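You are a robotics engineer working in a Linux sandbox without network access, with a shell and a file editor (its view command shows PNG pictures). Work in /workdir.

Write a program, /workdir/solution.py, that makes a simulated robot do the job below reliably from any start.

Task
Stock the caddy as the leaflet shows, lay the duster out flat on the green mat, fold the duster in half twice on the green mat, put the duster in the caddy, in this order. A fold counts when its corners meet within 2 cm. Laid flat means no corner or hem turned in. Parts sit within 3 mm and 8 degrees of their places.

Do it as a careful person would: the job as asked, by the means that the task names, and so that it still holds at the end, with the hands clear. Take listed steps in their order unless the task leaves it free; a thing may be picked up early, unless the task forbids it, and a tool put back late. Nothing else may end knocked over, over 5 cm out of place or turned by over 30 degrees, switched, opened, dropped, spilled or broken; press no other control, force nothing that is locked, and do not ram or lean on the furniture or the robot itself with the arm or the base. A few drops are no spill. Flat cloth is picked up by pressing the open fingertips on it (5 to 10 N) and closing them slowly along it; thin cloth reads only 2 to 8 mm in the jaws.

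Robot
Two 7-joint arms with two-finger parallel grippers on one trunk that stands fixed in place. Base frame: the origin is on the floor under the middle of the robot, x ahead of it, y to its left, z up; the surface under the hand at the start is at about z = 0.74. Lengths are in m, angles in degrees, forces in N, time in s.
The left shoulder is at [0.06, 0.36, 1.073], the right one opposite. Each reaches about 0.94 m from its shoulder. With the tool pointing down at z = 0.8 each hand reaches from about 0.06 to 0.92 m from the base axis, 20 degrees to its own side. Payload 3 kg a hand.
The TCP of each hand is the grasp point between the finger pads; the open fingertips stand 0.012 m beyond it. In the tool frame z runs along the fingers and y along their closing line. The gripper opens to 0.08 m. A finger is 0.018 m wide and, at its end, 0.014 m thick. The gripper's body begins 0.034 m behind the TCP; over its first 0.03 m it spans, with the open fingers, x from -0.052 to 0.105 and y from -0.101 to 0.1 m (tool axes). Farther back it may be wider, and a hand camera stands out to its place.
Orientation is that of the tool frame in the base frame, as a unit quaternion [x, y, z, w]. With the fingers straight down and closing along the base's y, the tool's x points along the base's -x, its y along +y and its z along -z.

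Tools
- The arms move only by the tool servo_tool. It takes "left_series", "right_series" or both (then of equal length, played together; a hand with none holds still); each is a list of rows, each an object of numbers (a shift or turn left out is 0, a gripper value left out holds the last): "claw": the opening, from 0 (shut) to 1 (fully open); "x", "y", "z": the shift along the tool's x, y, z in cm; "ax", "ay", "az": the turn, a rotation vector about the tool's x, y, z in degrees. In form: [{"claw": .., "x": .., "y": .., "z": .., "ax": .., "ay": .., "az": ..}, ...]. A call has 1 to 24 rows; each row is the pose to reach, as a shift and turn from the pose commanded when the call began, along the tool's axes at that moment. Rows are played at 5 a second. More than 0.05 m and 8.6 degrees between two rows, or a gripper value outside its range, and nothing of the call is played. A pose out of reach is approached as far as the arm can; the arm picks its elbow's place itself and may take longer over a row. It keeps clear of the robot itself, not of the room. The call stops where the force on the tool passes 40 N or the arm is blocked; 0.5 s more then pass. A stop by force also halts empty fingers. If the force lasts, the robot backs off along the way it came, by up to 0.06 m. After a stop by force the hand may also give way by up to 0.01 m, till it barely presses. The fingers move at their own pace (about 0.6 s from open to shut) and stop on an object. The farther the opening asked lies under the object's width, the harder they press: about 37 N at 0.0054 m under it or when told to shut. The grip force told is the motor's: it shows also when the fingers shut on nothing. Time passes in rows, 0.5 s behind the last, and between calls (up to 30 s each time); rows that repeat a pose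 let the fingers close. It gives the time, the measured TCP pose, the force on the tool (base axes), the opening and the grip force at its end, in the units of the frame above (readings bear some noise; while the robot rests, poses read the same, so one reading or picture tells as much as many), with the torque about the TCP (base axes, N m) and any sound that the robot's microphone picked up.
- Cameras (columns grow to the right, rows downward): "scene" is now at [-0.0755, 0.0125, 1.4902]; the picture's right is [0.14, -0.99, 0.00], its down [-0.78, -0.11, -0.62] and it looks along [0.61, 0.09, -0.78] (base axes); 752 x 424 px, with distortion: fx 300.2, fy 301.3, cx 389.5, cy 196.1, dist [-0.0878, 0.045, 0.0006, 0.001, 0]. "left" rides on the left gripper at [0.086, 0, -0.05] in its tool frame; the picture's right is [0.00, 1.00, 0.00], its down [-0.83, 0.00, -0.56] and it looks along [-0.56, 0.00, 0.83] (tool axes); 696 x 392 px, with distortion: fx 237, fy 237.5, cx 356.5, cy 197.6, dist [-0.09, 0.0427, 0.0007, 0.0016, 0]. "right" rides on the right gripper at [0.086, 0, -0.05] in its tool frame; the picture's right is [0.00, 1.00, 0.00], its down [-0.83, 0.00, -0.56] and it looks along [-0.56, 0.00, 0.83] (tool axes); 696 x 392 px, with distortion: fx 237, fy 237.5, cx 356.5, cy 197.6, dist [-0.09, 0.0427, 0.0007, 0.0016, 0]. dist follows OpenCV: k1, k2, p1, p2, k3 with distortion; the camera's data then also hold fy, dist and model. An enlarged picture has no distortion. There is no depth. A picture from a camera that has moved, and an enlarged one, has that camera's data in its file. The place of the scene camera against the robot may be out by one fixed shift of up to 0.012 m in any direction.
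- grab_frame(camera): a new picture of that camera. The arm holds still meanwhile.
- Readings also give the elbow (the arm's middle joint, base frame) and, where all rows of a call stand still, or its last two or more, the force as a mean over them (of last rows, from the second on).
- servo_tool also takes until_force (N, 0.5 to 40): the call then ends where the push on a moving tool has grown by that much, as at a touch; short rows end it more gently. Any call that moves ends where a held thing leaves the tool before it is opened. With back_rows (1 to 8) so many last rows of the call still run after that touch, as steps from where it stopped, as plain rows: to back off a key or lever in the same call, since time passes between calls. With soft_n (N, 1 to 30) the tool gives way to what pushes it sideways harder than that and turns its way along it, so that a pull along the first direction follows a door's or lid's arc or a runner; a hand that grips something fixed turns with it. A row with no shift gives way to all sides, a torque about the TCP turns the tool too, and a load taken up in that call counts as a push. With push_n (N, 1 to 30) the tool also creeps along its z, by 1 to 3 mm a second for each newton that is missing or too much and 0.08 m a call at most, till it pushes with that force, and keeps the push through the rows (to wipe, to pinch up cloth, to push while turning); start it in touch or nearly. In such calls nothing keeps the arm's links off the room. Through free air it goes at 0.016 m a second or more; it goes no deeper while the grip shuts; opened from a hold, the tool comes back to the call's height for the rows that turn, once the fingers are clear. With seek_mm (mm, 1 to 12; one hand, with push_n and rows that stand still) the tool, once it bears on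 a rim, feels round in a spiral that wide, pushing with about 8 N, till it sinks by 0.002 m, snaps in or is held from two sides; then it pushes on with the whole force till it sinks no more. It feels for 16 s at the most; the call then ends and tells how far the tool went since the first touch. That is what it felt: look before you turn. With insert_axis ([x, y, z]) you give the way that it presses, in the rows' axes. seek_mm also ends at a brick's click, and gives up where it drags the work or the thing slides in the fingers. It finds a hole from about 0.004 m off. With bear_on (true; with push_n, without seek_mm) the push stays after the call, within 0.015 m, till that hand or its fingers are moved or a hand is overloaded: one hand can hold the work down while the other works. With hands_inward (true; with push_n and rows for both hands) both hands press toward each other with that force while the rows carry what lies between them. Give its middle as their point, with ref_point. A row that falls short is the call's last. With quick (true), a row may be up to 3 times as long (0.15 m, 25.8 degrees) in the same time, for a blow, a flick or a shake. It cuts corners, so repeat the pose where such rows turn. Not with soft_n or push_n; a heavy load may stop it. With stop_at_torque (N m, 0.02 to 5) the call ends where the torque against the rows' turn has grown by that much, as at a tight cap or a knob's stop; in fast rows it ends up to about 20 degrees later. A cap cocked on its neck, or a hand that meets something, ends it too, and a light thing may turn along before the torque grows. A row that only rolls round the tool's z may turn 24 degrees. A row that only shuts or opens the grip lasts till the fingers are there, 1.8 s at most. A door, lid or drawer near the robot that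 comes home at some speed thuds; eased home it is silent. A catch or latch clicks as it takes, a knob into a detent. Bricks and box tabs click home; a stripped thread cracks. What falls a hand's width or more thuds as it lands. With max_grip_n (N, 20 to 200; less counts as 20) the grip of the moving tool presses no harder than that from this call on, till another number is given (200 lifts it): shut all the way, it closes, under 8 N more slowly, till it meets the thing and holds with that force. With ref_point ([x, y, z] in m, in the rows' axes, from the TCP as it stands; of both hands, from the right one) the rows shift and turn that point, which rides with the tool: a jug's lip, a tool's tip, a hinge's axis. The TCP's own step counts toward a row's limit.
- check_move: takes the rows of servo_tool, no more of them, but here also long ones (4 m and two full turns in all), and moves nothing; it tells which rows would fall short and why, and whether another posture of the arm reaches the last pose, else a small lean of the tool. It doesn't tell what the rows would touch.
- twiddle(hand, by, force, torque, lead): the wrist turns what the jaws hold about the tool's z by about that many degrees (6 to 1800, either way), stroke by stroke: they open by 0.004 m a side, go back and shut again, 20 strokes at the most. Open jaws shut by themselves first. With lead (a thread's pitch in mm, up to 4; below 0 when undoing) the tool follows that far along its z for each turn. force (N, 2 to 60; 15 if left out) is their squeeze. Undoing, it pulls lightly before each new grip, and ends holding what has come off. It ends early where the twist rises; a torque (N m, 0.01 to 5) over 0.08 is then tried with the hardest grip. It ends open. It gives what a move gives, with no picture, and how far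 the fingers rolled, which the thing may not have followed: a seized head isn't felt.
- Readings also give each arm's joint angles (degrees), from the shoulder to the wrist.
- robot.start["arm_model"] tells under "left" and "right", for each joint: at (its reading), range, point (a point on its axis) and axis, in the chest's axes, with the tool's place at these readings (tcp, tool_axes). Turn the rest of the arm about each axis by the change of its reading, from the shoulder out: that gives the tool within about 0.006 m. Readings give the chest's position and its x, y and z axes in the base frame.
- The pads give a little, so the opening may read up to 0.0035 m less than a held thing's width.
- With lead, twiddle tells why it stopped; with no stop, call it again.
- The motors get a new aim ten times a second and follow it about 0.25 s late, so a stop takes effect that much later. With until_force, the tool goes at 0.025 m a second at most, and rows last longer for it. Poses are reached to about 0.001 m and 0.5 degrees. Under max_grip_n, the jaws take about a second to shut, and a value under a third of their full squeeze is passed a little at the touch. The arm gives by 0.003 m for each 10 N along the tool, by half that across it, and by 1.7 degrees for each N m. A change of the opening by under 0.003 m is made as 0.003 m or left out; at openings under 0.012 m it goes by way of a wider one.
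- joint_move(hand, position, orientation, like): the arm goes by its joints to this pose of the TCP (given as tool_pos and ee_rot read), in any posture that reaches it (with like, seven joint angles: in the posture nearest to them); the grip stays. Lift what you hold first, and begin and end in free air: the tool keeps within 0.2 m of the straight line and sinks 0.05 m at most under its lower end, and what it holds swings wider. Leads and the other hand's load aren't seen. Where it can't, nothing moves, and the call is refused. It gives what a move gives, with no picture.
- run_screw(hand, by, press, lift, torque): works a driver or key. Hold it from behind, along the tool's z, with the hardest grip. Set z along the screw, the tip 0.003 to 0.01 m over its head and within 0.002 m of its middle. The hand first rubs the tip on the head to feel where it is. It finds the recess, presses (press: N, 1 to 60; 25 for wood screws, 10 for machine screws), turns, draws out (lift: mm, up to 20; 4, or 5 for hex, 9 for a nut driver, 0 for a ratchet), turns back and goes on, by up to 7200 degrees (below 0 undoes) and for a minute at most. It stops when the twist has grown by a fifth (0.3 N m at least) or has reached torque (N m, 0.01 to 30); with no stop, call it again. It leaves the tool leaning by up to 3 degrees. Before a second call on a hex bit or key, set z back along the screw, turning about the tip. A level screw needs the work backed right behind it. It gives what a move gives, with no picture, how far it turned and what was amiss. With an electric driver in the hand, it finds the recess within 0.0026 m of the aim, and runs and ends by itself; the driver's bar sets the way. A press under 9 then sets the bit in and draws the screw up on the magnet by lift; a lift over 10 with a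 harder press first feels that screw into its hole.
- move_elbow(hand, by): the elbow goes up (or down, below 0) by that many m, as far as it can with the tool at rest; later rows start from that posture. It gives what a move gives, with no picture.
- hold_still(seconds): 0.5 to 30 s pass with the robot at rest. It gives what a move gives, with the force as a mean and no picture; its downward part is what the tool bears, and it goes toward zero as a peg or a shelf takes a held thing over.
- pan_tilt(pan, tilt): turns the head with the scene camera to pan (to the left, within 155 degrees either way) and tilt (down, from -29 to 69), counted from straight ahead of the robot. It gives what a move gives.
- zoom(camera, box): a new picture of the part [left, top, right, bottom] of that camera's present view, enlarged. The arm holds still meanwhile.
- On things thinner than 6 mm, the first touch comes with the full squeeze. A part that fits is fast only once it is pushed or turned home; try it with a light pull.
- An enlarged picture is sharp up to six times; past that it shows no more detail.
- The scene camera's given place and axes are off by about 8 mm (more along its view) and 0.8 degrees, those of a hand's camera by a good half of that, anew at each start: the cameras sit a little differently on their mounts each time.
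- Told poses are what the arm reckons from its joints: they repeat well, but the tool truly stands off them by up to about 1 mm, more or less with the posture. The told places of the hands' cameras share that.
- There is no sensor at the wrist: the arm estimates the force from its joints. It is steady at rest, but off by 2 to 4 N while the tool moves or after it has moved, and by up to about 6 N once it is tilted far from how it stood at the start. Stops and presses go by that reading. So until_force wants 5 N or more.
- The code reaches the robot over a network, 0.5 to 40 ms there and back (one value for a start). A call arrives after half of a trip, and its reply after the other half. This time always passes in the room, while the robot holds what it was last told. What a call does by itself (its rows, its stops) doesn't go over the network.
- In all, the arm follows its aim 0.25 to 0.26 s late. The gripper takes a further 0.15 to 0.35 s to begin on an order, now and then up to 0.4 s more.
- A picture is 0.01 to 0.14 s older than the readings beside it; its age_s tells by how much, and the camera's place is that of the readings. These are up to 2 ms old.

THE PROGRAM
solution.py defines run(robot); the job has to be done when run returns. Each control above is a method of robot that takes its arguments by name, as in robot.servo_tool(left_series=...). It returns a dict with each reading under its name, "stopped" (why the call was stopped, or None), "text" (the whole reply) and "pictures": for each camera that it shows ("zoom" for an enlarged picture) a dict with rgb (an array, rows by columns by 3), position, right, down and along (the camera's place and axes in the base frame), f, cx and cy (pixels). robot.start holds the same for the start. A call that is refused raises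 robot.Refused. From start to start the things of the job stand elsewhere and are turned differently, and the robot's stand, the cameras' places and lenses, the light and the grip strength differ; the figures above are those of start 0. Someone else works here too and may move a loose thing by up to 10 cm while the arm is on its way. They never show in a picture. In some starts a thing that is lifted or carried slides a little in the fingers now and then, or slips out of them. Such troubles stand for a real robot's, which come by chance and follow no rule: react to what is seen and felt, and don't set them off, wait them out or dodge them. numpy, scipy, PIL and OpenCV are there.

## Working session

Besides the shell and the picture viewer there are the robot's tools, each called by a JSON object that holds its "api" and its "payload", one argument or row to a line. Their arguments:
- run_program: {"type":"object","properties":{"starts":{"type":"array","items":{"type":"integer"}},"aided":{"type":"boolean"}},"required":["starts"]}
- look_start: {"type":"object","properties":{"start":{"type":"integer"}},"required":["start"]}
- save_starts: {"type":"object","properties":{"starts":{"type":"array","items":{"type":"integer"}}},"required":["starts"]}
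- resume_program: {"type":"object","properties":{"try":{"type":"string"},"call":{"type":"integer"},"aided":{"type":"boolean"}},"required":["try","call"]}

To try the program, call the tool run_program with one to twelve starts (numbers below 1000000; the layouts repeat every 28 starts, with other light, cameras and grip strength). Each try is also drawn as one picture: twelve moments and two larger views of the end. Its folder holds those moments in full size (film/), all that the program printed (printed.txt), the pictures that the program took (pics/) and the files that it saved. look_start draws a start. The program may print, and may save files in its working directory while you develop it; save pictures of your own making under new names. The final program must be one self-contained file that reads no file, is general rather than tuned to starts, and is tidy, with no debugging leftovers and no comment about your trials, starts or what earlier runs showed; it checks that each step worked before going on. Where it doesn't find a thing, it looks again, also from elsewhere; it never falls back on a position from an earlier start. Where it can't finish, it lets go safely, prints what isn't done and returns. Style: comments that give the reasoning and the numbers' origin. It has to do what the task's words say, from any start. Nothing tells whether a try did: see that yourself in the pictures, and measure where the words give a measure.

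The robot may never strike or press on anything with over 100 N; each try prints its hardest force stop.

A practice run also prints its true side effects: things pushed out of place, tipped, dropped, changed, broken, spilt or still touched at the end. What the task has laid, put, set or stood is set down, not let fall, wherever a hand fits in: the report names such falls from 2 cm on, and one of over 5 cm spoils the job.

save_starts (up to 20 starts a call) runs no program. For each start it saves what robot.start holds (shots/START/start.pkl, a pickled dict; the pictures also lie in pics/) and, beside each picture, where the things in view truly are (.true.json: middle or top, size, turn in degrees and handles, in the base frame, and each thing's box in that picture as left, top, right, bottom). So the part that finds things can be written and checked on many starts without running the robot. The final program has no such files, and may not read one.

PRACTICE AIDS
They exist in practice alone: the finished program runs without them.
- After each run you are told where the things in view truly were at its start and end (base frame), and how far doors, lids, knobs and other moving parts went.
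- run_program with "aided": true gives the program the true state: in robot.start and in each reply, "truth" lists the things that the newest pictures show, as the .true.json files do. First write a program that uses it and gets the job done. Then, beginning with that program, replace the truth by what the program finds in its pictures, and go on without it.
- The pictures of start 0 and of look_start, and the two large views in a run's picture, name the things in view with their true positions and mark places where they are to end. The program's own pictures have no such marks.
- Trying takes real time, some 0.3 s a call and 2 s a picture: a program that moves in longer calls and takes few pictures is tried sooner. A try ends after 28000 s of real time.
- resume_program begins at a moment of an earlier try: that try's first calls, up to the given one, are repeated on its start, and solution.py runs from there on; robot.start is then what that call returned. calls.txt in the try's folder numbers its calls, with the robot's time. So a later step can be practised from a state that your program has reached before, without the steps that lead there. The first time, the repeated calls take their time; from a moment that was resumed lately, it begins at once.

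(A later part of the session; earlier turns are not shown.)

```bash
cd /workdir; grep -H RESULT runs/082_start*/log.txt | sed 's/runs.082_start//; s/.log.txt//' | cut -c1-170; for n in 57 70; do echo; echo == $n; grep -A200 "FOLD2" runs/082_start$n/log.txt | head -60 | cut -c1-220; done
```

```text
56:RESULT fold2 gap 19 (13) (0,0,z6) (-7,0,z8) (-2,-2,z8) (6,2,z22) area 0.269 [129, 129, 132, 130] [3, 2, 4, 1]
56:RESULT   pat gap 10 (8) (0,0,z5) (-7,0,z7) (-5,-4,z7) (0,-3,z13) area 0.268 [129, 129, 131, 129] [3, 1, 4, 1]
56:RESULT stow gap 25 (24) (0,0,z12) (-5,18,z15) (-11,0,z7) (-9,-5,z23) area 0.278 [132, 131, 134, 130] [6, 2, 3, 0]
56:RESULT   pat gap 27 (27) (0,0,z7) (-10,-10,z11) (-17,-21,z7) (-11,-23,z13) area 0.291 [138, 139, 134, 132] [11, 3, 8, 1]
56:RESULT NOT NEAT (0.125, 0.007) area 0.291 [138. 139. 134. 132.]
57:RESULT fold2 gap 194 (194) (0,0,z8) (-2,5,z6) (12,3,z21) (-25,193,z3) area 0.362 [148, 216, 130, 153] [21, 2, 4, 4]
57:RESULT   pat gap 198 (198) (0,0,z7) (-2,4,z6) (13,-1,z9) (-25,193,z3) area 0.356 [147, 215, 136, 143] [20, 3, 4, 0]
57:RESULT NOT NEAT (0.125,) area 0.356 [147. 215. 136. 143.]
57:RESULT fold2 gap 11 (10) (0,0,z8) (-2,0,z10) (-3,-5,z9) (4,1,z13) area 0.266 [128, 134, 128, 127] [2, 7, 1, 2]
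57:RESULT   pat gap 8 (8) (0,0,z4) (-1,0,z6) (-3,-6,z7) (1,-8,z6) area 0.268 [131, 133, 128, 128] [2, 8, 0, 1]
57:RESULT stow gap 29 (29) (0,0,z13) (-3,-3,z13) (-7,-18,z6) (-15,-25,z11) area 0.234 [114, 126, 129, 121] [8, 7, 3, 12]
57:RESULT   pat gap 58 (58) (0,0,z9) (3,-11,z7) (-11,-24,z6) (-29,-50,z7) area 0.257 [133, 131, 121, 129] [8, 11, 3, 10]
70:RESULT fold2 gap 17 (12) (0,0,z3) (0,12,z4) (-2,4,z3) (0,9,z17) area 0.265 [131, 129, 127, 127] [1, 4, 1, 1]
70:RESULT   pat gap 12 (12) (0,0,z3) (0,12,z4) (-2,4,z3) (-1,8,z9) area 0.264 [131, 129, 127, 127] [1, 4, 0, 1]
70:RESULT stow gap 26 (26) (0,0,z7) (-13,22,z7) (-17,17,z7) (-15,4,z17) area 0.247 [135, 125, 128, 111] [5, 8, 7, 3]
70:RESULT   pat gap 25 (25) (0,0,z7) (-12,22,z7) (-16,17,z7) (-14,3,z16) area 0.250 [135, 126, 129, 112] [5, 9, 8, 3]
71:RESULT fold2 gap 29 (21) (0,0,z3) (-2,9,z3) (2,6,z5) (-4,20,z24) area 0.269 [137, 131, 126, 126] [2, 10, 1, 0]
71:RESULT   pat gap 20 (19) (0,0,z3) (-3,9,z3) (-3,6,z3) (-5,18,z10) area 0.269 [138, 130, 126, 126] [2, 10, 1, 1]
71:RESULT stow gap 33 (32) (0,0,z7) (-9,26,z6) (-13,10,z7) (-16,28,z15) area 0.273 [141, 139, 128, 120] [5, 17, 2, 2]
71:RESULT   pat gap 31 (30) (0,0,z7) (-11,25,z7) (-14,9,z7) (-17,25,z12) area 0.277 [143, 139, 128, 123] [6, 16, 2, 2]
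76:RESULT fold2 gap 17 (14) (0,0,z3) (-2,0,z4) (0,-14,z3) (2,-10,z17) area 0.268 [127, 131, 129, 131] [4, 3, 0, 1]
76:RESULT   pat gap 16 (13) (0,0,z3) (-2,0,z4) (0,-13,z3) (0,-12,z14) area 0.267 [128, 131, 129, 131] [4, 3, 1, 1]
76:RESULT stow gap 30 (26) (0,0,z7) (-4,3,z7) (-3,-9,z7) (4,-22,z21) area 0.272 [129, 128, 130, 135] [7, 5, 1, 0]
76:RESULT   pat gap 29 (27) (0,0,z7) (-4,3,z7) (-4,-9,z7) (4,-23,z18) area 0.272 [129, 128, 130, 135] [7, 5, 0, 1]

== 57
FOLD2 415 [0.1758 0.9844]
RESULT fold2 gap 194 (194) (0,0,z8) (-2,5,z6) (12,3,z21) (-25,193,z3) area 0.362 [148, 216, 130, 153] [21, 2, 4, 4]
 886.8 call 427 LOOK area 0.356 mid [ 14. -42.] sides [147. 215. 136. 143.] short [20.  3.  4.  0.] real 1602
        truth open 0.35 top 0.043 [[37, -137, 9], [54, -134, 6], [51, -138, 7], [108, 48, 3]] gaps [17, 14, 5, 198, 190, 194]
RESULT   pat gap 198 (198) (0,0,z7) (-2,4,z6) (13,-1,z9) (-25,193,z3) area 0.356 [147, 215, 136, 143] [20, 3, 4, 0]
RESULT NOT NEAT (0.125,) area 0.356 [147. 215. 136. 143.]
        tips [([-71, -116], 0.92, 'c0:109'), ([-47, 10], 0.73, 'c3:160'), ([108, 47], 0.51, 'c3:0'), ([94, 66], 0.47, 'c3:23'), ([51, -138], 0.42, 'c2:0')]
        plan 1 span 0.000->0.000 KITE cost 0.0 (45, [0.0, 0.0], 0.1) cpu 1.0
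        pinch right True w 1.6 z 16.7 F [ 0. -2.  5.] open 44
 913.2 call 438 take True [('right', [-38.0, -94.0], 'tip', 1.6)]
        let go  [('right', 1.4, [106.0, 106.0, 21.0])]
 934.7 call 448 LOOK area 0.369 mid [10.  4.] sides [134. 169. 116. 310.] short [37. 12. 18. 21.] real 1731
        truth open 0.36 top 0.034 [[-75, -46, 12], [112, 47, 3], [61, -26, 3], [-112, -48, 13]] gaps [209, 137, 89, 37, 243, 174]
        tips [([-115, -48], 0.9, 'c3:3'), ([112, 101], 0.68, 'c1:54'), ([-10, -86], 0.38, 'c0:76'), ([5, -80], 0.26, 'c2:78'), ([128, 65], 0.26, 'c1:23')]
        plan 2 span 0.231->0.323 TRI cost 4.6 (300, [-0.04, 0.04], 0.7) cpu 2.7
        pinch right True w 1.9 z 15.4 F [ 0. -1.  2.] open 31
        pinch left True w 1.9 z 16.3 F [ 1. -1.  2.] open 28
 965.6 call 462 take True [('right', [-95.0, -35.0], 'slide', 1.9), ('left', [105.0, 80.0], 'slide', 1.9)]
   call 464 servo_tool | stopped in row 13 (right hand): the force on the tool changed by as much as was asked; the commanded pose now lies on the row's line, as far along as  [('left', [2.0, 241.0, 310.0], [-3.0, -2.0, 
        let go span 0.274 [('right', 1.9, [-115.0, -103.0, 21.0]), ('left', 1.9, [123.0, 33.0, 19.0])]
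 994.8 call 474 LOOK area 0.433 mid [-15.  -3.] sides [292. 349. 163.   5.] short [23. 54. 24. 21.] real 1850
        truth open 0.42 top 0.029 [[-101, 64, 18], [123, 21, 3], [14, 31, 5], [-118, -109, 5]] gaps [228, 120, 109, 173, 274, 192]
        peel
1019.2 call 485 LOOK area 0.396 mid [-10.  -5.] sides [179. 319. 134. 112.] short [12. 30. 25. 12.] real 1878
        truth open 0.39 top 0.031 [[-101, 28, 22], [123, 21, 3], [14, 30, 6], [-118, -107, 5]] gaps [224, 116, 109, 136, 273, 190]
        tips [([-104, 29], 0.85, 'c0:3'), ([-121, -103], 0.81, 'c3:4'), ([-96, -121], 0.71, 'c3:26'), ([113, 5], 0.42, 'c1:19'), ([94, -9], 0.23, 'c1:42')]
        plan 2 span 0.180->0.323 SQUARE cost 11.5 (258, [0.0, 0.0], 6.3) cpu 3.9
        plan 2 span 0.230->0.323 SQUARE cost 0.8 (168, [0.0, 0.009], 1.4) cpu 3.9
        pinch right True w 1.9 z 15.5 F [ 0. -1.  5.] open 31
        pinch left True w 1.9 z 17.0 F [-1. -1.  3.] open 31
1062.4 call 501 take True [('right', [-101.0, -91.0], 'slide', 1.9), ('left', [99.0, 23.0], 'slide', 1.9)]
   call 504 servo_tool | stopped in row 19 (right hand): the force on the tool changed by as much as was asked; the commanded pose now lies on the row's line, as far along as  [('left', [203.0, 123.0, 310.0], [-1.0, -4.0
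        let go span 0.221 [('right', 1.9, [-112.0, -81.0, 49.0]), ('left', 1.9, [-66.0, 136.0, 50.0])]
1098.6 call 516 LOOK area 0.563 mid [-53.  18.] sides [285. 286. 610. 212.] short [ 58.   8.  40. 267.] real 2056
        truth open 0.54 top 0.030 [[55, -26, 3], [-79, 181, 14], [6, 38, 6], [-124, -122, 3]] gaps [246, 80, 166, 203, 305, 206]
        tips [([64, -23], 0.92, 'c0:9'), ([-80, 185], 0.73, 'c1:4'), ([-132, -120], 0.48, 'c3:7'), ([-108, -120], 0.45, 'c3:16'), ([-151, -90], 0.31, 'c3:40')]
        plan 2 span 0.216->0.323 SQUARE cost 0.1 (168, [0.0, 0.009], 1.4) cpu 3.8
        pinch right True w 1.9 z 15.5 F [-1. -1.  2.] open 31
   call 532 servo_tool | stopped in row 5 (left hand): the force on the tool passed its limit at 40 N (the readings are from after the stop); the commanded pose is now the mea [('left', [-81.0, 162.0, 16.0], [-0.0, 2.0, 
        pinch left True w 2.7 z 16.5 F [ 0. -1.  0.] open 36
1149.4 call 534 take True [('right', [43.0, -15.0], 'slide', 1.9), ('left', [-81.0, 162.0], 'tip', 2.7)]
   call 537 servo_tool | stopped in row 6 (right hand): the force on the tool changed by as much as was asked; the commanded pose now lies on the row's line, as far along as t [('left', [194.0, 84.0, 310.0], [-1.0, -4.0,
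        let go span 0.220 [('right', 1.9, [-111.0, -81.0, 50.0]), ('left', 2.4, [-65.0, 134.0, 48.0])]
1181.8 call 549 LOOK area 0.842 mid [-12.  15.] sides [213. 250. 209. 250.] short [ 1. 10.  0.  8.] real 2208
        truth open 0.8 top 0.019 [[-127, -95, 15], [-75, 140, 11], [103, 126, 3], [74, -115, 9]] gaps [239, 319, 178, 202, 294, 242]
        smooth
1268.5 call 581 LOOK area 0.983 mid [-51.  26.] sides [256. 250. 240. 252.] short [ 7.  5.  1. 18.] real 2317
        truth open 0.92 top 0.031 [[-161, -101, 16], [-157, 128, 31], [64, 156, 3], [78, -90, 7]] gaps [229, 341, 224, 239, 321, 246]
        smooth
1316.6 call 600 LOOK area 0.996 mid [-51.  29.] sides [250. 249. 249. 253.] short [3. 5. 0. 9.] real 2387
        truth open 0.94 top 0.016 [[-161, -101, 16], [-185, 142, 7], [63, 156, 3], [78, -90, 7]] gaps [244, 341, 248, 239, 350, 246]
        smooth
1328.8 call 607 LOOK area 0.998 mid [-52.  28.] sides [250. 250. 249. 253.] short [3. 5. 0. 8.] real 2406
        truth open 0.94 top 0.016 [[-161, -101, 16], [-185, 143, 7], [63, 156, 3], [78, -90, 7]] gaps [245, 341, 248, 239, 351, 246]
1351.9 call 618 LOOK area 1.000 mid [-26.  29.] sides [255. 245. 253. 250.] short [5. 6. 3. 5.] real 2433
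        truth open 0.95 top 0.017 [[-138, -98, 17], [-157, 145, 10], [89, 155, 3], [100, -93, 7]] gaps [243, 340, 246, 238, 350, 248]
        iron
1409.1 call 642 LOOK area 1.020 mid [-27.  27.] sides [255. 249. 252. 252.] short [1. 4. 0. 2.] real 2506
        truth open 0.96 top 0.014 [[-144, -103, 14], [-160, 148, 10], [91, 156, 3], [103, -95, 7]] gaps [251, 349, 251, 247, 358, 251]
1434.5 call 654 LOOK area 1.016 mid [-22.  28.] sides [256. 247. 253. 251.] short [0. 5. 2. 2.] real 2530

== 70
FOLD2 298 [-0.0436  0.999 ]
RESULT fold2 gap 17 (12) (0,0,z3) (0,12,z4) (-2,4,z3) (0,9,z17) area 0.265 [131, 129, 127, 127] [1, 4, 1, 1]
 597.9 call 310 LOOK area 0.264 mid [ 33. -70.] sides [131. 129. 127. 127.] short [1. 4. 0. 1.] real 1055
        truth open 0.26 top 0.019 [[95, -120, 4], [98, -127, 3], [97, -123, 9], [96, -132, 3]] gaps [7, 6, 7, 12, 5, 10]
RESULT   pat gap 12 (12) (0,0,z3) (0,12,z4) (-2,4,z3) (-1,8,z9) area 0.264 [131, 129, 127, 127] [1, 4, 0, 1]
        put_away
        plan fold [(0, [-0.0, 1.0], 1.8, 0.0), (1, [0.0, -1.0], 1.8, 1.8), (2, [-0.0, 1.0], 9.5, 3.0)]
        pinch left True w 4.5 z 16.2 F [ 3. -1.  4.] open 42
 626.3 call 319 take True [('left', [31.0, -40.0], 'slide', 4.5)]
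        let go  [('left', 4.5, [-27.0, 357.0, 29.0])]
 645.0 call 328 LOOK area 0.247 mid [-27. 320.] sides [135. 125. 128. 111.] short [5. 8. 7. 3.] real 1182
        truth open 0.23 top 0.038 [[31, 282, 7], [35, 277, 7], [33, 264, 17], [18, 259, 7]] gaps [6, 20, 16, 26, 24, 18]
RESULT stow gap 26 (26) (0,0,z7) (-13,22,z7) (-17,17,z7) (-15,4,z17) area 0.247 [135, 125, 128, 111] [5, 8, 7, 3]
 664.0 call 339 LOOK area 0.250 mid [-27. 322.] sides [135. 126. 129. 112.] short [5. 9. 8. 3.] real 1212
        truth open 0.23 top 0.038 [[31, 282, 7], [35, 277, 7], [33, 263, 16], [19, 259, 7]] gaps [6, 21, 16, 25, 24, 17]
RESULT   pat gap 25 (25) (0,0,z7) (-12,22,z7) (-16,17,z7) (-14,3,z16) area 0.250 [135, 126, 129, 112] [5, 9, 8, 3]
real 1217
```

```bash
cd /workdir; grep -H RESULT runs/08[0]_start*/log.txt runs/07[5-9]_start*/log.txt | sed 's/runs.//; s/.log.txt//' | cut -c1-150 | head -70; ls runs | tail -40 | tr '\n' ' '
```

```text
080_start10:RESULT fold2 gap 29 (20) (0,0,z3) (-14,-13,z3) (3,-17,z3) (-9,-12,z27) area 0.262 [131, 137, 130, 119] [2, 11, 1, 3]
080_start10:RESULT   skim gap 36 (34) (0,0,z3) (-14,-14,z3) (2,-16,z3) (-8,-33,z15) area 0.274 [128, 131, 131, 134] [5, 3, 1, 3]
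080_start10:RESULT   press[0.028, 0.006] gap 34 (33) (0,0,z3) (-14,-14,z3) (1,-14,z5) (-8,-31,z11) area 0.276 [128, 132, 131, 135] [6, 4, 1, 3]
080_start10:RESULT stow gap 32 (32) (0,0,z6) (0,-7,z7) (11,-30,z7) (-2,-13,z21) area 0.300 [131, 142, 132, 148] [10, 8, 2, 6]
080_start10:RESULT   skim gap 32 (32) (0,0,z6) (0,-7,z7) (11,-30,z7) (-2,-14,z18) area 0.300 [132, 142, 131, 147] [11, 8, 1, 5]
080_start10:RESULT   press[0.028, 0.006] gap 31 (31) (0,0,z6) (0,-7,z7) (10,-30,z7) (-2,-15,z15) area 0.300 [134, 141, 130, 148] [13, 8, 1, 4]
080_start10:RESULT NOT NEAT (0.125, 0.01) area 0.300 [134. 141. 130. 148.]
080_start12:RESULT NOT NEAT (0.25,) area 0.542 [124. 267. 135. 262.]
080_start12:RESULT fold2 gap 22 (21) (0,0,z3) (0,-17,z4) (2,-4,z19) (18,-9,z5) area 0.271 [125, 136, 144, 121] [6, 1, 12, 2]
080_start12:RESULT   skim gap 23 (20) (0,0,z3) (0,-17,z4) (0,-4,z19) (17,-10,z4) area 0.270 [128, 134, 143, 122] [6, 2, 11, 3]
080_start12:RESULT   press[0.004, 0] gap 27 (27) (0,0,z3) (0,-17,z3) (5,-3,z16) (17,-20,z4) area 0.273 [130, 136, 142, 121] [7, 5, 11, 3]
080_start12:RESULT NOT NEAT (0.125,) area 0.273 [130. 136. 142. 121.]
080_start12:RESULT stow gap 24 (24) (0,0,z7) (0,-19,z7) (5,-1,z21) (14,-18,z10) area 0.263 [133, 136, 136, 116] [6, 6, 13, 1]
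080_start12:RESULT   skim gap 24 (24) (0,0,z7) (0,-19,z7) (3,-2,z23) (14,-18,z10) area 0.264 [133, 138, 136, 116] [5, 6, 14, 1]
080_start12:RESULT   press[0.004, 0] gap 25 (25) (0,0,z7) (0,-19,z7) (6,0,z16) (15,-19,z10) area 0.268 [135, 138, 136, 117] [5, 7, 13, 1]
080_start14:RESULT fold2 gap 19 (12) (0,0,z3) (0,5,z3) (-6,-4,z7) (-3,-2,z20) area 0.271 [131, 135, 131, 127] [2, 7, 1, 3]
080_start14:RESULT   skim gap 14 (14) (0,0,z3) (0,5,z4) (-7,-7,z4) (-5,-5,z12) area 0.273 [131, 134, 130, 128] [1, 7, 1, 3]
080_start14:RESULT   press[0.024, 0] gap 15 (15) (0,0,z3) (0,5,z4) (-6,-8,z5) (-5,-5,z10) area 0.273 [131, 134, 130, 128] [1, 7, 1, 3]
080_start14:RESULT stow gap 41 (41) (0,0,z7) (1,15,z7) (11,-24,z10) (13,-20,z14) area 0.286 [145, 129, 129, 136] [16, 3, 2, 2]
080_start14:RESULT   skim gap 41 (41) (0,0,z7) (1,15,z7) (11,-24,z10) (13,-20,z14) area 0.288 [147, 130, 128, 137] [17, 3, 1, 0]
080_start14:RESULT   press[0.024, 0] gap 41 (41) (0,0,z7) (0,15,z7) (11,-24,z9) (13,-21,z13) area 0.288 [145, 129, 129, 137] [15, 2, 2, 1]
080_start16:RESULT fold2 gap 14 (8) (0,0,z3) (0,2,z3) (0,5,z4) (0,8,z15) area 0.265 [130, 129, 128, 127] [0, 2, 3, 1]
080_start16:RESULT   skim gap 10 (8) (0,0,z3) (0,2,z3) (-2,4,z4) (-1,7,z10) area 0.265 [130, 129, 128, 127] [1, 2, 4, 1]
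080_start16:RESULT   press[0.004, 0] gap 8 (8) (0,0,z3) (0,2,z3) (-2,4,z3) (-1,7,z7) area 0.264 [130, 129, 128, 127] [1, 2, 4, 1]
080_start16:RESULT stow gap 18 (18) (0,0,z8) (7,-3,z8) (-2,7,z8) (-5,11,z12) area 0.269 [134, 131, 126, 127] [1, 7, 1, 2]
080_start16:RESULT   skim gap 18 (18) (0,0,z8) (7,-3,z8) (-2,7,z8) (-5,11,z12) area 0.272 [134, 132, 126, 128] [1, 7, 1, 3]
080_start16:RESULT   press[0.004, 0] gap 18 (18) (0,0,z7) (7,-3,z8) (-2,7,z7) (-5,11,z11) area 0.272 [134, 132, 127, 128] [1, 7, 0, 3]
080_start21:RESULT fold2 gap 21 (14) (0,0,z3) (-2,2,z7) (-2,4,z14) (-2,14,z19) area 0.265 [131, 128, 130, 126] [2, 4, 4, 0]
080_start21:RESULT   skim gap 17 (12) (0,0,z3) (-2,2,z6) (-2,4,z14) (-3,11,z15) area 0.266 [131, 128, 130, 126] [2, 4, 3, 1]
080_start21:RESULT   press[0.028, 0.006] gap 15 (13) (0,0,z3) (-1,3,z5) (-2,5,z11) (-1,13,z9) area 0.266 [132, 128, 130, 126] [2, 5, 3, 1]
080_start21:RESULT stow gap 13 (11) (0,0,z7) (0,0,z9) (-3,6,z16) (-2,10,z15) area 0.272 [133, 131, 131, 129] [2, 6, 4, 3]
080_start21:RESULT   skim gap 13 (11) (0,0,z7) (0,0,z9) (-3,6,z16) (-2,10,z15) area 0.272 [133, 131, 129, 129] [2, 6, 3, 2]
080_start21:RESULT   press[0.028, 0.006] gap 13 (12) (0,0,z7) (0,0,z9) (-4,5,z14) (-1,11,z13) area 0.272 [133, 131, 130, 129] [2, 6, 3, 2]
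080_start25:RESULT fold2 gap 26 (10) (0,0,z3) (0,-3,z12) (-4,0,z22) (-5,6,z28) area 0.270 [135, 129, 129, 128] [4, 7, 1, 3]
080_start25:RESULT   skim gap 18 (7) (0,0,z3) (0,-3,z9) (-5,0,z18) (-7,0,z20) area 0.271 [136, 128, 129, 128] [2, 7, 1, 2]
080_start25:RESULT   press[0.024, 0] gap 14 (7) (0,0,z3) (0,-2,z7) (-6,0,z14) (-7,1,z15) area 0.271 [136, 129, 129, 128] [2, 7, 1, 2]
080_start25:RESULT stow gap 19 (15) (0,0,z7) (0,-1,z13) (-4,1,z20) (-10,9,z20) area 0.279 [142, 128, 127, 131] [5, 3, 1, 3]
080_start25:RESULT   skim gap 18 (14) (0,0,z7) (0,-1,z13) (-4,1,z20) (-10,8,z20) area 0.279 [141, 130, 127, 131] [6, 3, 0, 3]
080_start25:RESULT   press[0.024, 0] gap 18 (14) (0,0,z7) (0,-1,z12) (-4,1,z19) (-10,8,z20) area 0.280 [142, 130, 127, 131] [6, 3, 0, 3]
080_start8:RESULT NOT NEAT (0.25,) area 0.527 [128. 253. 128. 266.]
080_start8:RESULT fold2 gap 195 (195) (0,0,z3) (0,17,z14) (10,8,z15) (-31,193,z4) area 0.368 [148, 143, 136, 223] [7, 21, 5, 3]
080_start8:RESULT   skim gap 195 (195) (0,0,z3) (0,16,z14) (11,6,z13) (-31,193,z4) area 0.363 [148, 136, 140, 221] [7, 21, 9, 3]
080_start8:RESULT   press[0.004, 0] gap 195 (195) (0,0,z3) (1,19,z11) (10,6,z10) (-31,193,z4) area 0.364 [148, 137, 139, 221] [8, 20, 8, 2]
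080_start8:RESULT NOT NEAT (0.125,) area 0.364 [148. 137. 139. 221.]
080_start8:RESULT NOT NEAT (0.125, 0.004) area 0.364 [148. 137. 139. 221.]
080_start8:RESULT stow gap 142 (140) (0,0,z29) (9,4,z27) (12,-11,z32) (31,127,z8) area 0.351 [139, 160, 126, 182] [3, 14, 7, 5]
080_start8:RESULT NOT NEAT (0.125, 0.004) area 0.351 [139. 160. 126. 182.]
075_start0:RESULT fold2 gap 23 (17) (0,0,z11) (-9,-3,z15) (0,5,z12) (5,4,z31) mid [35. 67.]
075_start0:RESULT fold2+drag gap 18 (15) (0,0,z10) (-9,-4,z12) (-9,4,z14) (4,-1,z23) mid [34. 67.]
075_start0:RESULT fold2+skim gap 17 (13) (0,0,z6) (-11,-6,z7) (-11,0,z10) (1,-4,z18) mid [34. 67.]
075_start0:RESULT stow gap 17 (12) (0,0,z12) (-1,-11,z10) (-6,0,z16) (1,0,z24) mid [-31. 308.]
075_start0:RESULT stow+drag gap 15 (14) (0,0,z13) (-1,-12,z10) (-8,-8,z11) (0,-14,z20) mid [-28. 310.]
075_start0:RESULT stow+skim gap 15 (14) (0,0,z12) (-1,-12,z9) (-8,-8,z10) (0,-14,z18) mid [-29. 310.]
075_start1:RESULT fold2 gap 53 (53) (0,0,z3) (-12,0,z16) (-24,-1,z21) (26,13,z15) mid [-29. -61.]
075_start1:RESULT fold2+drag gap 51 (51) (0,0,z3) (-11,-3,z13) (-23,-4,z19) (25,8,z13) mid [-32. -65.]
075_start1:RESULT fold2+skim gap 50 (50) (0,0,z2) (-11,-4,z13) (-25,-7,z14) (23,6,z9) mid [-30. -68.]
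075_start1:RESULT stow gap 51 (50) (0,0,z7) (-12,4,z19) (-23,2,z21) (24,18,z11) mid [-33. 298.]
075_start1:RESULT stow+drag gap 51 (51) (0,0,z7) (-11,2,z19) (-23,0,z21) (26,12,z12) mid [-33. 297.]
075_start1:RESULT stow+skim gap 52 (51) (0,0,z7) (-12,1,z18) (-24,0,z19) (25,13,z12) mid [-33. 297.]
075_start11:RESULT fold2 gap 28 (21) (0,0,z3) (0,6,z14) (3,2,z14) (10,18,z22) mid [-11. -64.]
075_start11:RESULT fold2+drag gap 22 (14) (0,0,z3) (0,3,z11) (1,0,z13) (9,10,z21) mid [-13. -64.]
075_start11:RESULT fold2+skim gap 16 (8) (0,0,z3) (-1,2,z9) (0,-1,z11) (5,4,z18) mid [-12. -64.]
075_start11:RESULT stow gap 19 (11) (0,0,z7) (0,1,z14) (0,-3,z16) (9,1,z24) mid [-29. 308.]
075_start11:RESULT stow+drag gap 21 (14) (0,0,z7) (0,0,z12) (0,-4,z14) (13,-4,z23) mid [-30. 308.]
075_start11:RESULT stow+skim gap 19 (14) (0,0,z7) (0,0,z11) (-1,-4,z13) (12,-4,z22) mid [-29. 308.]
075_start14:RESULT fold2 gap 29 (6) (0,0,z3) (-1,2,z10) (1,0,z16) (4,4,z32) mid [ 38. -61.]
075_start14:RESULT fold2+drag gap 29 (7) (0,0,z3) (-1,2,z10) (2,0,z16) (5,2,z32) mid [ 37. -63.]
075_start14:RESULT fold2+skim gap 18 (8) (0,0,z3) (-1,3,z7) (1,0,z15) (3,-2,z21) mid [ 37. -62.]
075_start14:RESULT stow gap 20 (2) (0,0,z7) (-1,1,z10) (0,1,z17) (0,0,z27) mid [-31. 312.]
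075_start14:RESULT stow+drag gap 23 (12) (0,0,z7) (-2,1,z9) (0,-6,z16) (1,-9,z28) mid [-30. 307.]
079_start3 079_start5 079_start7 079_start9 080_start10 080_start12 080_start13 080_start14 080_start16 080_start17 080_start18 080_start21 080_start22 080_start25 080_start6 080_start8 081_start28 081_start30 081_start31 081_start34 081_start36 081_start38 081_start40 081_start41 081_start42 081_start44 081_start49 081_start53 082_start56 082_start57 082_start58 082_start59 082_start61 082_start63 082_start65 082_start67 082_start70 082_start71 082_start76 082_start79 
```

```bash
cd /workdir; python3 dev/seq.py 082 | cut -c1-420; python3 dev/seq.py 081 | cut -c1-420; cat dev/seq.py
```

```text
082_start56 33 Kx 33 Kx 34 Kx 35 K* 44 Tx 44 K 43 T* 44 pe 39 S 41 Sx 41 T 48 pe 40 S 78 H 96 sm 101 sm 101 102 ir 104 103 FLAT 933
082_start57 32 K* 39 T* 53 pe 46 Sx 43 S 74 S 101 sm 102 102 H 102 sm 103 ir 104 FLAT 520
082_start58 30 K 41 T 46 pe 46 S 74 S 86 sm 85 H 79 H 97 sm 102 102 S 83 H 98 sm 100 sm 100 -- 921
082_start63 34 K* 43 T 58 S 83 H 83 H 78 S* 82 H 91 sm 93 Hx 92 Sx 89 H 94 sm 94 -- 837
082_start70 38 K 72 T 62 S 101 sm 101 ir 102 FLAT 228
082_start71 30 K 38 T 48 pe 43 S 93 sm 94 H 98 sm 101 sm 101 102 102 ir 102 102 FLAT 498
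082_start76 34 K 55 T 50 pe 48 S 103 ir 104 FLAT 294
082_start79 30 K* 36 K* 47 K 53 Tx 51 T 58 S 100 sm 101 102 H 101 sm 102 102 H 102 sm 103 104 S 96 sm 96 S 78 H 79 -- 899
081_start28 33 Kx 33 Kx 34 K 47 Tx 46 T 48 pe 49 S* 92 sm 91 H 99 sm 99 H 100 sm 100 ir 102 FLAT 723
081_start31 33 K 52 T 50 pe 49 S 83 H 74 Sx 72 S 101 dr 102 ir 103 FLAT 478
081_start34 33 K 35 T* 58 S* 56 S* 80 Hx 77 H 89 sm 102 sm 102 dr 103 ir 104 S* 96 sm 97 -- 734
081_start36 29 K* 44 T 48 pe 44 S* 94 sm 87 H 101 ir 102 FLAT 424
081_start38 35 K 52 T 56 Sx 56 S 103 sm 104 ir 105 FLAT 305
081_start40 29 K 44 Tx 43 T* 44 T 59 S 101 sm 102 ir 103 FLAT 409
081_start42 38 K 53 T 53 pe 45 S 48 Sx 49 T 49 pe 43 Sx 39 S 37 K* 53 T 64 S 91 sm 100 sm 100 -- 802
081_start44 31 K 52 T* 52 pe 46 S 35 S 32 K 53 T 59 S 99 sm 99 sm 99 -- 614
081_start49 34 K* 78 H 100 sm 100 sm 100 H 102 sm 104 ir 105 FLAT 350
import sys, re, glob
for run in sys.argv[1:]:
    for d in sorted(glob.glob('runs/%s_start*' % run), key=lambda s: int(s.split('start')[1])):
        try: L = open(d + '/log.txt').read().split('\n')
        except: continue
        out, plan = [], None
        for l in L:
            m = re.search(r'plan (\d) span ([\d.]+)->([\d.]+) (\w+)', l)
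            if m: plan = m.group(4)[0] if not (m.group(4) == 'SQUARE' and float(m.group(3)) < .3) else 'H'
            if 'plan fold' in l: plan = 'F'
            m = re.search(r'take (True|False)', l)
            if m: out.append(plan + ('' if m.group(1) == 'True' else 'x') + ('*' if m.group(1) == 'True' and plan in 'KTS' and max(map(float, re.findall(r"'(?:slide|tip)', ([\d.]+)", l))) > 2.6 else ''))
            m = re.search(r'LOOK area ([\d.]+)', l)
            if m: out.append('%d' % round(100 * float(m.group(1))))
            s = l.strip()
            if s in ('peel', 'smooth', 'iron', 'unroll', 'draw_onto_mat'): out.append(s[:2])
            if l.startswith('FLAT'): break
        t = [l for l in L[:L.index(l) + 1] if 'LOOK' in l]
        if t: print(d[5:], ' '.join(out), 'FLAT' if l.startswith('FLAT') else '--', int(float(t[-1].split()[0]) - float(t[0].split()[0])))
```

```bash
cd /workdir; for n in 79 58 63; do echo == $n; grep -E "LOOK|truth open|smooth|iron|plan|no reach|let go|take False" runs/082_start$n/log.txt | cut -c1-150 | sed 's/ real [0-9]*//; s/ cpu.*//; s/call [0-9]* //; s/gaps.*//; s/        truth/  T/' | awk '/LOOK area (0.[89]|1\.)/{f=1} f' | grep -v "let go" | head -60; done
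```

```text
== 79
 576.3 LOOK area 1.005 mid [ 38. -52.] sides [251. 254. 251. 248.] short [15. 10.  5.  2.]
  T open 0.96 top 0.011 [[-76, 84, 3], [171, 56, 3], [153, -188, 2], [-90, -149, 3]] 
        smooth
        no reach
 603.1 LOOK area 1.013 mid [ 39. -52.] sides [253. 256. 252. 248.] short [14. 10.  5.  2.]
  T open 0.96 top 0.011 [[-76, 84, 3], [171, 56, 3], [153, -188, 1], [-91, -151, 4]] 
 617.3 LOOK area 1.018 mid [ 37. -52.] sides [254. 255. 251. 251.] short [17.  9.  5.  2.]
  T open 0.97 top 0.011 [[-76, 84, 3], [170, 55, 3], [152, -189, 2], [-91, -152, 3]] 
        plan 2 span 0.181->0.186 SQUARE cost 2.8 (180, [0.027, -0.036], 9.6)
 679.8 LOOK area 1.009 mid [ 33. -32.] sides [252. 252. 256. 248.] short [13.  7.  5.  7.]
  T open 0.96 top 0.012 [[-90, 92, 3], [160, 84, 4], [158, -158, 3], [-89, -139, 5]] 
        smooth
 705.5 LOOK area 1.016 mid [ 34. -31.] sides [254. 253. 256. 249.] short [13.  6.  6.  6.]
  T open 0.97 top 0.012 [[-90, 92, 3], [160, 84, 4], [158, -158, 3], [-90, -141, 5]] 
 723.0 LOOK area 1.023 mid [ 32. -33.] sides [255. 254. 255. 251.] short [16.  6.  5.  6.]
  T open 0.97 top 0.012 [[-90, 92, 3], [159, 84, 4], [156, -160, 3], [-89, -141, 3]] 
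        plan 2 span 0.182->0.186 SQUARE cost 4.5 (180, [0.027, -0.036], 9.6)
 789.5 LOOK area 1.023 mid [ 37. -36.] sides [252. 250. 258. 255.] short [10.  5.  5.  7.]
  T open 0.97 top 0.012 [[-90, 87, 3], [160, 85, 4], [168, -156, 2], [-80, -154, 7]] 
        smooth
 820.1 LOOK area 1.034 mid [ 35. -39.] sides [255. 252. 255. 258.] short [14.  5.  5.  7.]
  T open 0.97 top 0.012 [[-90, 87, 3], [159, 84, 4], [165, -159, 2], [-82, -155, 4]] 
 831.2 LOOK area 1.038 mid [ 33. -42.] sides [257. 253. 255. 258.] short [17.  6.  5.  7.]
  T open 0.99 top 0.012 [[-91, 84, 3], [156, 81, 4], [163, -162, 3], [-83, -157, 3]] 
        plan 2 span 0.209->0.323 SQUARE cost 3.9 (180, [0.027, -0.036], 9.6)
 902.1 LOOK area 0.958 mid [ 24. -47.] sides [256. 258. 234. 235.] short [16.  8.  7.  2.]
  T open 0.91 top 0.019 [[-94, 88, 4], [132, 83, 4], [152, -163, 5], [-95, -153, 5]] 
        smooth
 997.1 LOOK area 0.962 mid [  9. -43.] sides [253. 253. 234. 243.] short [15.  9.  4.  7.]
  T open 0.91 top 0.017 [[-128, 78, 3], [108, 90, 4], [149, -149, 3], [-97, -158, 5]] 
        plan 2 span 0.201->0.323 SQUARE cost 10.3 (180, [0.027, -0.036], 9.6)
        plan 2 span 0.210->0.323 SQUARE cost 5.9 (180, [0.027, -0.036], 9.6)
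1075.5 LOOK area 0.782 mid [ 28. -40.] sides [199. 259. 204. 228.] short [ 6. 12.  2.  5.]
  T open 0.75 top 0.021 [[144, 79, 14], [-31, 54, 9], [-92, -170, 16], [104, -161, 7]] 
        plan 2 span 0.158->0.186 SQUARE cost 2.1 (180, [0.027, -0.036], 9.6)
1155.7 LOOK area 0.789 mid [ -4. -32.] sides [206. 255. 209. 223.] short [ 8. 14.  4.  4.]
  T open 0.75 top 0.025 [[106, 91, 14], [-63, 59, 3], [-135, -160, 8], [78, -150, 7]] 
== 58
 553.2 LOOK area 0.855 mid [  4. -23.] sides [252. 210. 252. 213.] short [2. 1. 1. 0.]
  T open 0.82 top 0.011 [[146, 8, 8], [-93, 76, 6], [-147, -92, 4], [95, -158, 3]] 
        smooth
 638.7 LOOK area 0.852 mid [  4. -25.] sides [252. 211. 249. 212.] short [2. 1. 0. 1.]
  T open 0.82 top 0.011 [[147, 12, 6], [-93, 76, 6], [-146, -96, 3], [95, -158, 3]] 
        plan 2 span 0.179->0.186 SQUARE cost 5.6 (168, [0.0, -0.009], 4.1)
 720.6 LOOK area 0.787 mid [-20.  -3.] sides [208. 249. 182. 254.] short [3. 0. 2. 1.]
  T open 0.76 top 0.027 [[-141, -105, 3], [-66, 130, 5], [106, 107, 6], [54, -137, 5]] 
        plan 2 span 0.179->0.186 SQUARE cost 0.0 (168, [0.0, -0.009], 4.1)
 814.6 LOOK area 0.973 mid [-0. -7.] sides [239. 252. 253. 245.] short [ 0.  3. 13.  2.]
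  T open 0.92 top 0.017 [[101, -151, 10], [121, 87, 2], [-108, 139, 15], [-137, -100, 16]] 
        smooth
 906.2 LOOK area 1.021 mid [5. 3.] sides [243. 257. 258. 254.] short [ 2.  2. 17.  1.]
  T open 0.97 top 0.015 [[106, -147, 3], [126, 90, 3], [-100, 149, 3], [-136, -100, 12]] 
 917.3 LOOK area 1.022 mid [11.  7.] sides [242. 257. 260. 254.] short [ 2.  2. 19.  1.]
  T open 0.97 top 0.015 [[108, -143, 3], [132, 91, 3], [-95, 153, 4], [-130, -97, 12]] 
        plan 2 span 0.208->0.323 SQUARE cost 5.7 (78, [0.0, -0.009], 6.3)
 993.2 LOOK area 0.828 mid [ 13. -58.] sides [220. 197. 248. 255.] short [ 9.  3.  3. 12.]
  T open 0.78 top 0.030 [[128, -191, 6], [130, -17, 3], [-79, 91, 10], [-94, -157, 4]] 
        plan 2 span 0.179->0.186 SQUARE cost 5.1 (168, [0.0, -0.009], 4.1)
1067.4 LOOK area 0.983 mid [ -6. -33.] sides [251. 244. 247. 252.] short [17.  0.  7.  2.]
  T open 0.94 top 0.014 [[84, -186, 4], [-133, -105, 14], [-101, 121, 4], [137, 48, 10]] 
        smooth
1175.4 LOOK area 0.996 mid [ -6. -33.] sides [250. 247. 248. 251.] short [7. 1. 5. 1.]
  T open 0.95 top 0.019 [[86, -189, 5], [-144, -113, 19], [-102, 122, 3], [142, 51, 9]] 
        smooth
1176.8 LOOK area 0.995 mid [ -6. -33.] sides [250. 247. 248. 251.] short [7. 1. 5. 2.]
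  T open 0.95 top 0.019 [[86, -189, 5], [-144, -113, 19], [-102, 122, 3], [142, 51, 9]] 
== 63
 462.3 LOOK area 0.831 mid [ 10. -11.] sides [262. 240. 245. 184.] short [22.  5.  4.  1.]
  T open 0.79 top 0.021 [[89, -142, 7], [167, 72, 1], [-78, 40, 3], [-132, -40, 16]] 
        plan 2 span 0.197->0.208 SQUARE cost 6.0 (168, [0.0, 0.009], 1.4)
 540.5 LOOK area 0.832 mid [-28.  37.] sides [238. 258. 182. 250.] short [ 2.  6. 23.  4.]
  T open 0.79 top 0.017 [[75, -79, 3], [-144, -93, 13], [-51, 140, 3], [45, 164, 3]] 
        plan 2 span 0.189->0.208 SQUARE cost 6.2 (168, [0.0, 0.009], 1.4)
 617.5 LOOK area 0.777 mid [-23.  20.] sides [244. 168. 258. 232.] short [ 2.  6. 23.  7.]
  T open 0.74 top 0.020 [[-91, 149, 16], [-178, -55, 3], [65, -16, 3], [113, 44, 17]] 
        plan 2 span 0.131->0.323 SQUARE cost 5.1 (168, [0.0, 0.009], 1.4)
 691.8 LOOK area 0.822 mid [ 6. -4.] sides [245. 238. 262. 173.] short [3. 2. 8. 9.]
  T open 0.79 top 0.017 [[149, 66, 3], [94, -145, 13], [-102, 8, 3], [-98, 111, 3]] 
        plan 2 span 0.168->0.186 SQUARE cost 0.1 (168, [0.0, 0.009], 1.4)
 760.4 LOOK area 0.913 mid [-9. -2.] sides [261. 220. 247. 232.] short [5. 4. 7. 2.]
  T open 0.86 top 0.028 [[-86, 143, 16], [-155, -53, 7], [70, -125, 3], [138, 53, 19]] 
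        smooth
 869.2 LOOK area 0.926 mid [-12. -11.] sides [252. 229. 252. 230.] short [ 1. 10.  3.  0.]
  T open 0.88 top 0.027 [[-97, 133, 14], [-158, -66, 6], [51, -167, 3], [140, 60, 16]] 
        plan 2 span 0.198->0.208 SQUARE cost 6.0 (-12, [0.0, 0.009], 2.2)
 888.0 take False [('left', [-138.0, -70.0], 'slide', 33.3), ('right', [52.0, -126.0], 'slide', 33.3)]
 899.6 LOOK area 0.924 mid [-11.  -9.] sides [251. 229. 253. 230.] short [1. 9. 3. 0.]
  T open 0.88 top 0.027 [[-97, 133, 14], [-158, -66, 6], [51, -167, 3], [140, 60, 16]] 
        plan 2 span 0.194->0.323 SQUARE cost 1.4 (168, [0.0, 0.009], 1.4)
        plan 2 span 0.199->0.323 SQUARE cost 0.8 (-12, [0.0, 0.009], 2.2)
 945.7 take False [('left', [-86.0, 117.0], 'slide', 39.6), ('right', [-145.0, -73.0], 'slide', 39.9)]
 956.9 LOOK area 0.888 mid [-9. -8.] sides [241. 234. 259. 214.] short [ 2. 10.  3. 11.]
  T open 0.84 top 0.026 [[-92, 129, 16], [-148, -55, 5], [52, -168, 3], [139, 61, 15]] 
        plan 2 span 0.163->0.186 SQUARE cost 0.1 (168, [0.0, 0.009], 1.4)
        plan 2 span 0.185->0.208 SQUARE cost 0.0 (168, [0.0, 0.009], 1.4)
1031.5 LOOK area 0.940 mid [-6. -0.] sides [260. 233. 248. 234.] short [6. 8. 4. 3.]
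  T open 0.9 top 0.028 [[137, 90, 3], [97, -128, 13], [-144, -101, 12], [-112, 136, 3]] 
        smooth
1100.2 LOOK area 0.944 mid [-6. -2.] sides [247. 230. 253. 243.] short [3. 2. 4. 4.]
  T open 0.9 top 0.023 [[138, 91, 3], [94, -133, 12], [-143, -109, 10], [-112, 134, 3]] 
```

```bash
cd /workdir; grep -E "take|let go" runs/082_start79/log.txt | tail -12 | cut -c1-170; cat src/60_outline.py; cat dev/fv.py dev/cv.py | head -60
```

```text
 538.5 call 275 take True [('right', [29.0, -78.0], 'slide', 1.9), ('left', [23.0, 130.0], 'slide', 1.6)]
        let go span 0.221 [('right', 1.9, [-60.0, -146.0, 47.0]), ('left', 1.5, [-63.0, 74.0, 50.0])]
 652.5 call 321 take True [('left', [-57.0, 49.0], 'slide', 2.1), ('right', [-75.0, -131.0], 'slide', 1.9)]
        let go span 0.186 [('left', 2.1, [-63.0, 57.0, 48.0]), ('right', 1.9, [-62.0, -128.0, 47.0])]
 760.9 call 367 take True [('left', [-69.0, 62.0], 'slide', 1.9), ('right', [-76.0, -119.0], 'slide', 1.6)]
        let go span 0.183 [('left', 1.9, [-63.0, 56.0, 48.0]), ('right', 1.6, [-64.0, -127.0, 48.0])]
 872.1 call 414 take True [('left', [-75.0, 66.0], 'slide', 1.8), ('right', [-67.0, -142.0], 'slide', 1.9)]
        let go span 0.221 [('left', 1.6, [-64.0, 75.0, 49.0]), ('right', 1.9, [-63.0, -146.0, 49.0])]
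1038.2 call 472 take True [('right', [127.0, -137.0], 'tip', 2.1), ('left', [94.0, 70.0], 'slide', 1.8)]
        let go span 0.216 [('right', 2.1, [-62.0, -144.0, 49.0]), ('left', 1.8, [-63.0, 72.0, 48.0])]
1125.4 call 505 take True [('left', [-39.0, 42.0], 'slide', 1.9), ('right', [-63.0, -114.0], 'slide', 8.7)]
        let go span 0.170 [('left', 1.9, [-64.0, 49.0, 50.0]), ('right', 3.0, [-63.0, -121.0, 48.0])]


# ------------------------------------------------------------------------ seeing the duster

def on_table(points, margin=0.0):
    xy = np.asarray(points)[..., :2]
    return ((xy > TABLE[0] + margin) & (xy < TABLE[1] - margin)).all(-1)


def orange(view, points, caddy):
    """Which of the points show the duster's colour, and which show at all.

    The limit lies halfway between the duster and the mat or table. Wood is nearer to it in hue, so
    the test is stricter on the caddy's walls and on the benches."""
    shades, seen = view.colours(points, view.shades)
    red, green, blue = np.moveaxis(shades, -1, 0)
    wood = ~on_table(points) | caddy.walls(points, 0.012)
    return seen & (red - green > np.where(wood, 0.47, 0.22)) & (green - blue > np.where(wood, 0.3, 0.08)), seen


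# A pointed place of the outline, the way from it into the cloth, and the chance that it is a corner.
Tip = namedtuple("Tip", "point inward chance")


class Shape:
    """The duster as seen from above: its outline, counter-clockwise and with a point every
    millimetre, and the tightest box round it."""

    def __init__(self, outline, whole, view):
        ring = outline if cv2.contourArea(outline.astype(np.float32), True) > 0 else outline[::-1]
        ring = ndimage.gaussian_filter1d(ring, 0.8, axis=0, mode="wrap")
        marks = np.cumsum(np.linalg.norm(ring - np.roll(ring, 1, 0), axis=1))
        self.outline = np.stack([np.interp(np.arange(0, marks[-1], 0.001), marks, ring[:, i], period=marks[-1]) for i in (0, 1)], 1)
        self.whole, self.view = whole, view
        points = self.outline.astype(np.float32) * 1000
        moments = cv2.moments(points)
        self.area = moments["m00"] / 1e6
        self.middle = np.array([moments["m10"], moments["m01"]]) / moments["m00"] / 1000
        box = cv2.boxPoints(cv2.minAreaRect(points)).astype(float) / 1000
        self.box = np.array(sorted(box, key=lambda corner: heading(corner - box.mean(0))))
        self.corners = self.frame()
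        self.sides = sides(self.corners)
        self.middles = self.corners + self.sides / 2
        self.lengths = np.linalg.norm(self.sides, axis=1)
        self.shortfalls = np.array([length(corner - self.nearest(corner)) for corner in self.corners])

    def nearest(self, point):
        return self.outline[np.argmin(np.linalg.norm(self.outline - point, axis=1))]

    def point(self, index):
        return self.outline[index % len(self.outline)]

    def bends(self, reach):
        """By how much the outline turns left at each point, over `reach` mm either way."""
        a, b = self.outline - np.roll(self.outline, reach, 0), np.roll(self.outline, -reach, 0) - self.outline
        return np.degrees(np.arctan2(a[:, 0] * b[:, 1] - a[:, 1] * b[:, 0], (a * b).sum(1)))

    def signs(self, index, held):
        """What speaks for a corner of the duster at this point of the outline."""
        point = self.point(index)
        trailing = lately_held = 0.0
        if held is not None:
            chord = held[-1] - held[0]
            share = np.clip((self.outline - held[0]) @ chord / (chord @ chord + 1e-9), 0, 1)
            depths = np.linalg.norm(self.outline - held[0] - share[:, None] * chord, axis=1)
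            trailing = math.exp((depths[index] - depths.max()) / 0.025)
            lately_held = math.exp(-np.linalg.norm(held - point, axis=1).min() / 0.04)
        far = np.clip((np.linalg.norm(self.outline - point, axis=1).max() - 0.28) / 0.05, 0, 1)
        square = math.exp(-sum(((self.bends(reach)[index] - 88) / 30) ** 2 for reach in (8, 25)) / 2)
        return np.array([1, trailing, lately_held, far, square])

    def tips(self, held):
        bends, tips = self.bends(12), []
        for index in np.flatnonzero((bends > 35) & (bends == ndimage.maximum_filter1d(bends, 25, mode="wrap"))):
            inward = leftward(unit(self.point(index + 22) - self.point(index - 22)))
            tips.append(Tip(self.point(index), inward, 1 / (1 + math.exp(-self.signs(index, held) @ [-2.2, 3.2, 3.0, 1.5, 1.5]))))
        return tips

    def frame(self):
        """Where the straight lines along the four sides meet: the corners as they would lie if none
        of them curled."""
        normals, offsets = [], []
        for corner, side in zip(self.box, sides(self.box)):
            along, inward = (self.outline - corner) @ unit(side), (self.outline - corner) @ leftward(unit(side))
            middle = (np.abs(along / length(side) - 0.5) < 0.33) & (inward < 0.04)
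            slope, start = np.polyfit(along[middle], inward[middle], 1) if middle.sum() > 20 else (0, 0)
            normals.append(leftward(unit(side)) - slope * unit(side))
            offsets.append(normals[-1] @ corner + start)
        return np.array([np.linalg.lstsq([normals[i - 1], normals[i]], [offsets[i - 1], offsets[i]], rcond=None)[0] for i in range(4)])

    def facing(self, direction):
        """The number of the side that faces this way."""
        return int(np.argmax(self.sides @ leftward(direction) / self.lengths))


def sides(corners):
    """From each corner to the next."""
    return np.roll(corners, -1, 0) - corners


def shape_in(view, caddy, middle, half, step):
    """The largest orange patch within `half` of this place, if it is large enough to be the duster."""
    grid = level_grid(middle, half, MAT_TOP + 0.002, step)
    mask, seen = orange(view, grid, caddy)
    patch = next(blobs(ndimage.binary_opening(mask, iterations=2)), None)
    if patch is None or patch.sum() * step ** 2 < 0.004:
        return None
    patch = ndimage.binary_dilation(patch, iterations=3, mask=mask)   # gives the corners their tips back
    outline = max(cv2.findContours(patch.astype(np.uint8), cv2.RETR_EXTERNAL, cv2.CHAIN_APPROX_NONE)[0], key=len)[:, 0]
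    whole = not (patch & ~ndimage.binary_erosion(seen, iterations=2)).any()
    return Shape(grid[outline[:, 1], outline[:, 0], :2], whole, view)


def find_duster(rig, caddy, expected):
    """Look straight down on the duster: where it is expected, and else all over the table."""
    places = [expected, [0.12, 0], [0.3, 0], [0, 0.3], [0, -0.15], [0.2, 0.3]]
    for _ in range(9):
        if not places:
            break
        view = look_from(rig, HANDS, at(places.pop(0), 0), 0.42, opening=FULL_OPENING)
        shape = shape_in(view, caddy, [0.12, 0.1], [0.36, 0.5], 0.003)
        if shape and shape.whole:
            low, high = shape.outline.min(0) - 0.02, shape.outline.max(0) + 0.02
            enlarged = rig.zoom(view, [at(point + 0.02 * unit(point - shape.middle), 0) for point in shape.outline[::5]])
            return shape_in(enlarged, caddy, (low + high) / 2, (high - low) / 2, 0.001) or shape
        if shape:
            places.insert(0, shape.middle)
    raise Unfinished("the duster can't be found")
exec(open('/workdir/dev/offline.py').read())
# views from FLAT on: fv.py size count run...
import re
W=int(sys.argv[1]); N=int(sys.argv[2]); ims=[]
for run in sys.argv[3:]:
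    L=open('/workdir/runs/%s/log.txt'%run).read(); k=L[:L.index('\nFLAT')].count('LOOK area')-1
    V=[d for d in load(run) if 'held' in d][k:k+N]
    for d in V+[None]*(N-len(V)):
        if d is None: ims.append(np.zeros((W,W,3),np.uint8)); continue
        t=[t for t in d['truth'] or [] if t['name']=='duster']; v=mkview(d)
        K=(np.array(t[0]['own_corners'])-d['origin'])@d['axes']; c=(np.array(t[0].get('middle') or t[0].get('center') or t[0].get('centre'))-d['origin'])@d['axes']; h=0.17 if t[0]['lies_open']>0.33 else 0.1
        im=bgr(v.colours(level_grid(c[:2],h,0.006,2*h/W))[0][::-1,::-1])[:W,:W].copy()
        for i,k in enumerate(K):
            u=(int((h-(k[1]-c[1]))/(2*h)*W),int((h-(k[0]-c[0]))/(2*h)*W)); cv2.circle(im,u,2,(255,0,0),-1); cv2.putText(im,'%d:%d'%(i,1000*k[2]),(u[0]+3,u[1]-3-9*(i%2)),0,.35,(255,0,0),1)
        ims.append(label(im,run[9:]))
sheet(ims,N)
exec(open('/workdir/dev/offline.py').read())
import re,glob
ims=[]
for name in sys.argv[1:]:
    L=open('/workdir/runs/%s/log.txt'%name).read(); k=L[:L.index('\nFLAT')].count('LOOK area')-1
    d=[d for d in load(name) if 'held' in d][k]; v=mkview(d)
    t=[t for t in d['truth'] if t['name']=='duster'][0]; K=(np.array(t['own_corners'])-d['origin'])@d['axes']
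    sh=shape_in(v,Caddy([0.01,0.306],0),K.mean(0)[:2],0.2,0.001)
    for i,k in enumerate(K):
        j=np.argmin(np.linalg.norm(sh.corners-k[:2],axis=1)); c=sh.corners[j]; out=unit(c-sh.middle); A=spin(heading(out)-45); W=200; h=0.035
        g=level_grid([0,0],h,0.004,2*h/W)[:W,:W]; cen=c-0.022*out
        im=bgr(v.colours(g@A.T+at(cen,0))[0][::-1,::-1]).copy()
        px=lambda p:(lambda q:(int((h-q[1])/(2*h)*W),int((h-q[0])/(2*h)*W)))((p[:2]-cen)@A[:2,:2])
        cv2.circle(im,px(k),3,(255,0,0),-1); cv2.circle(im,px(c),3,(0,0,255),-1)
        ims.append(label(im,'%s c%d z%d s%d in%d'%(name[1:3]+'_'+name[9:],i,1000*k[2],1000*sh.shortfalls[j],1000*(c-k[:2])@out)))
sheet(ims,8)
```

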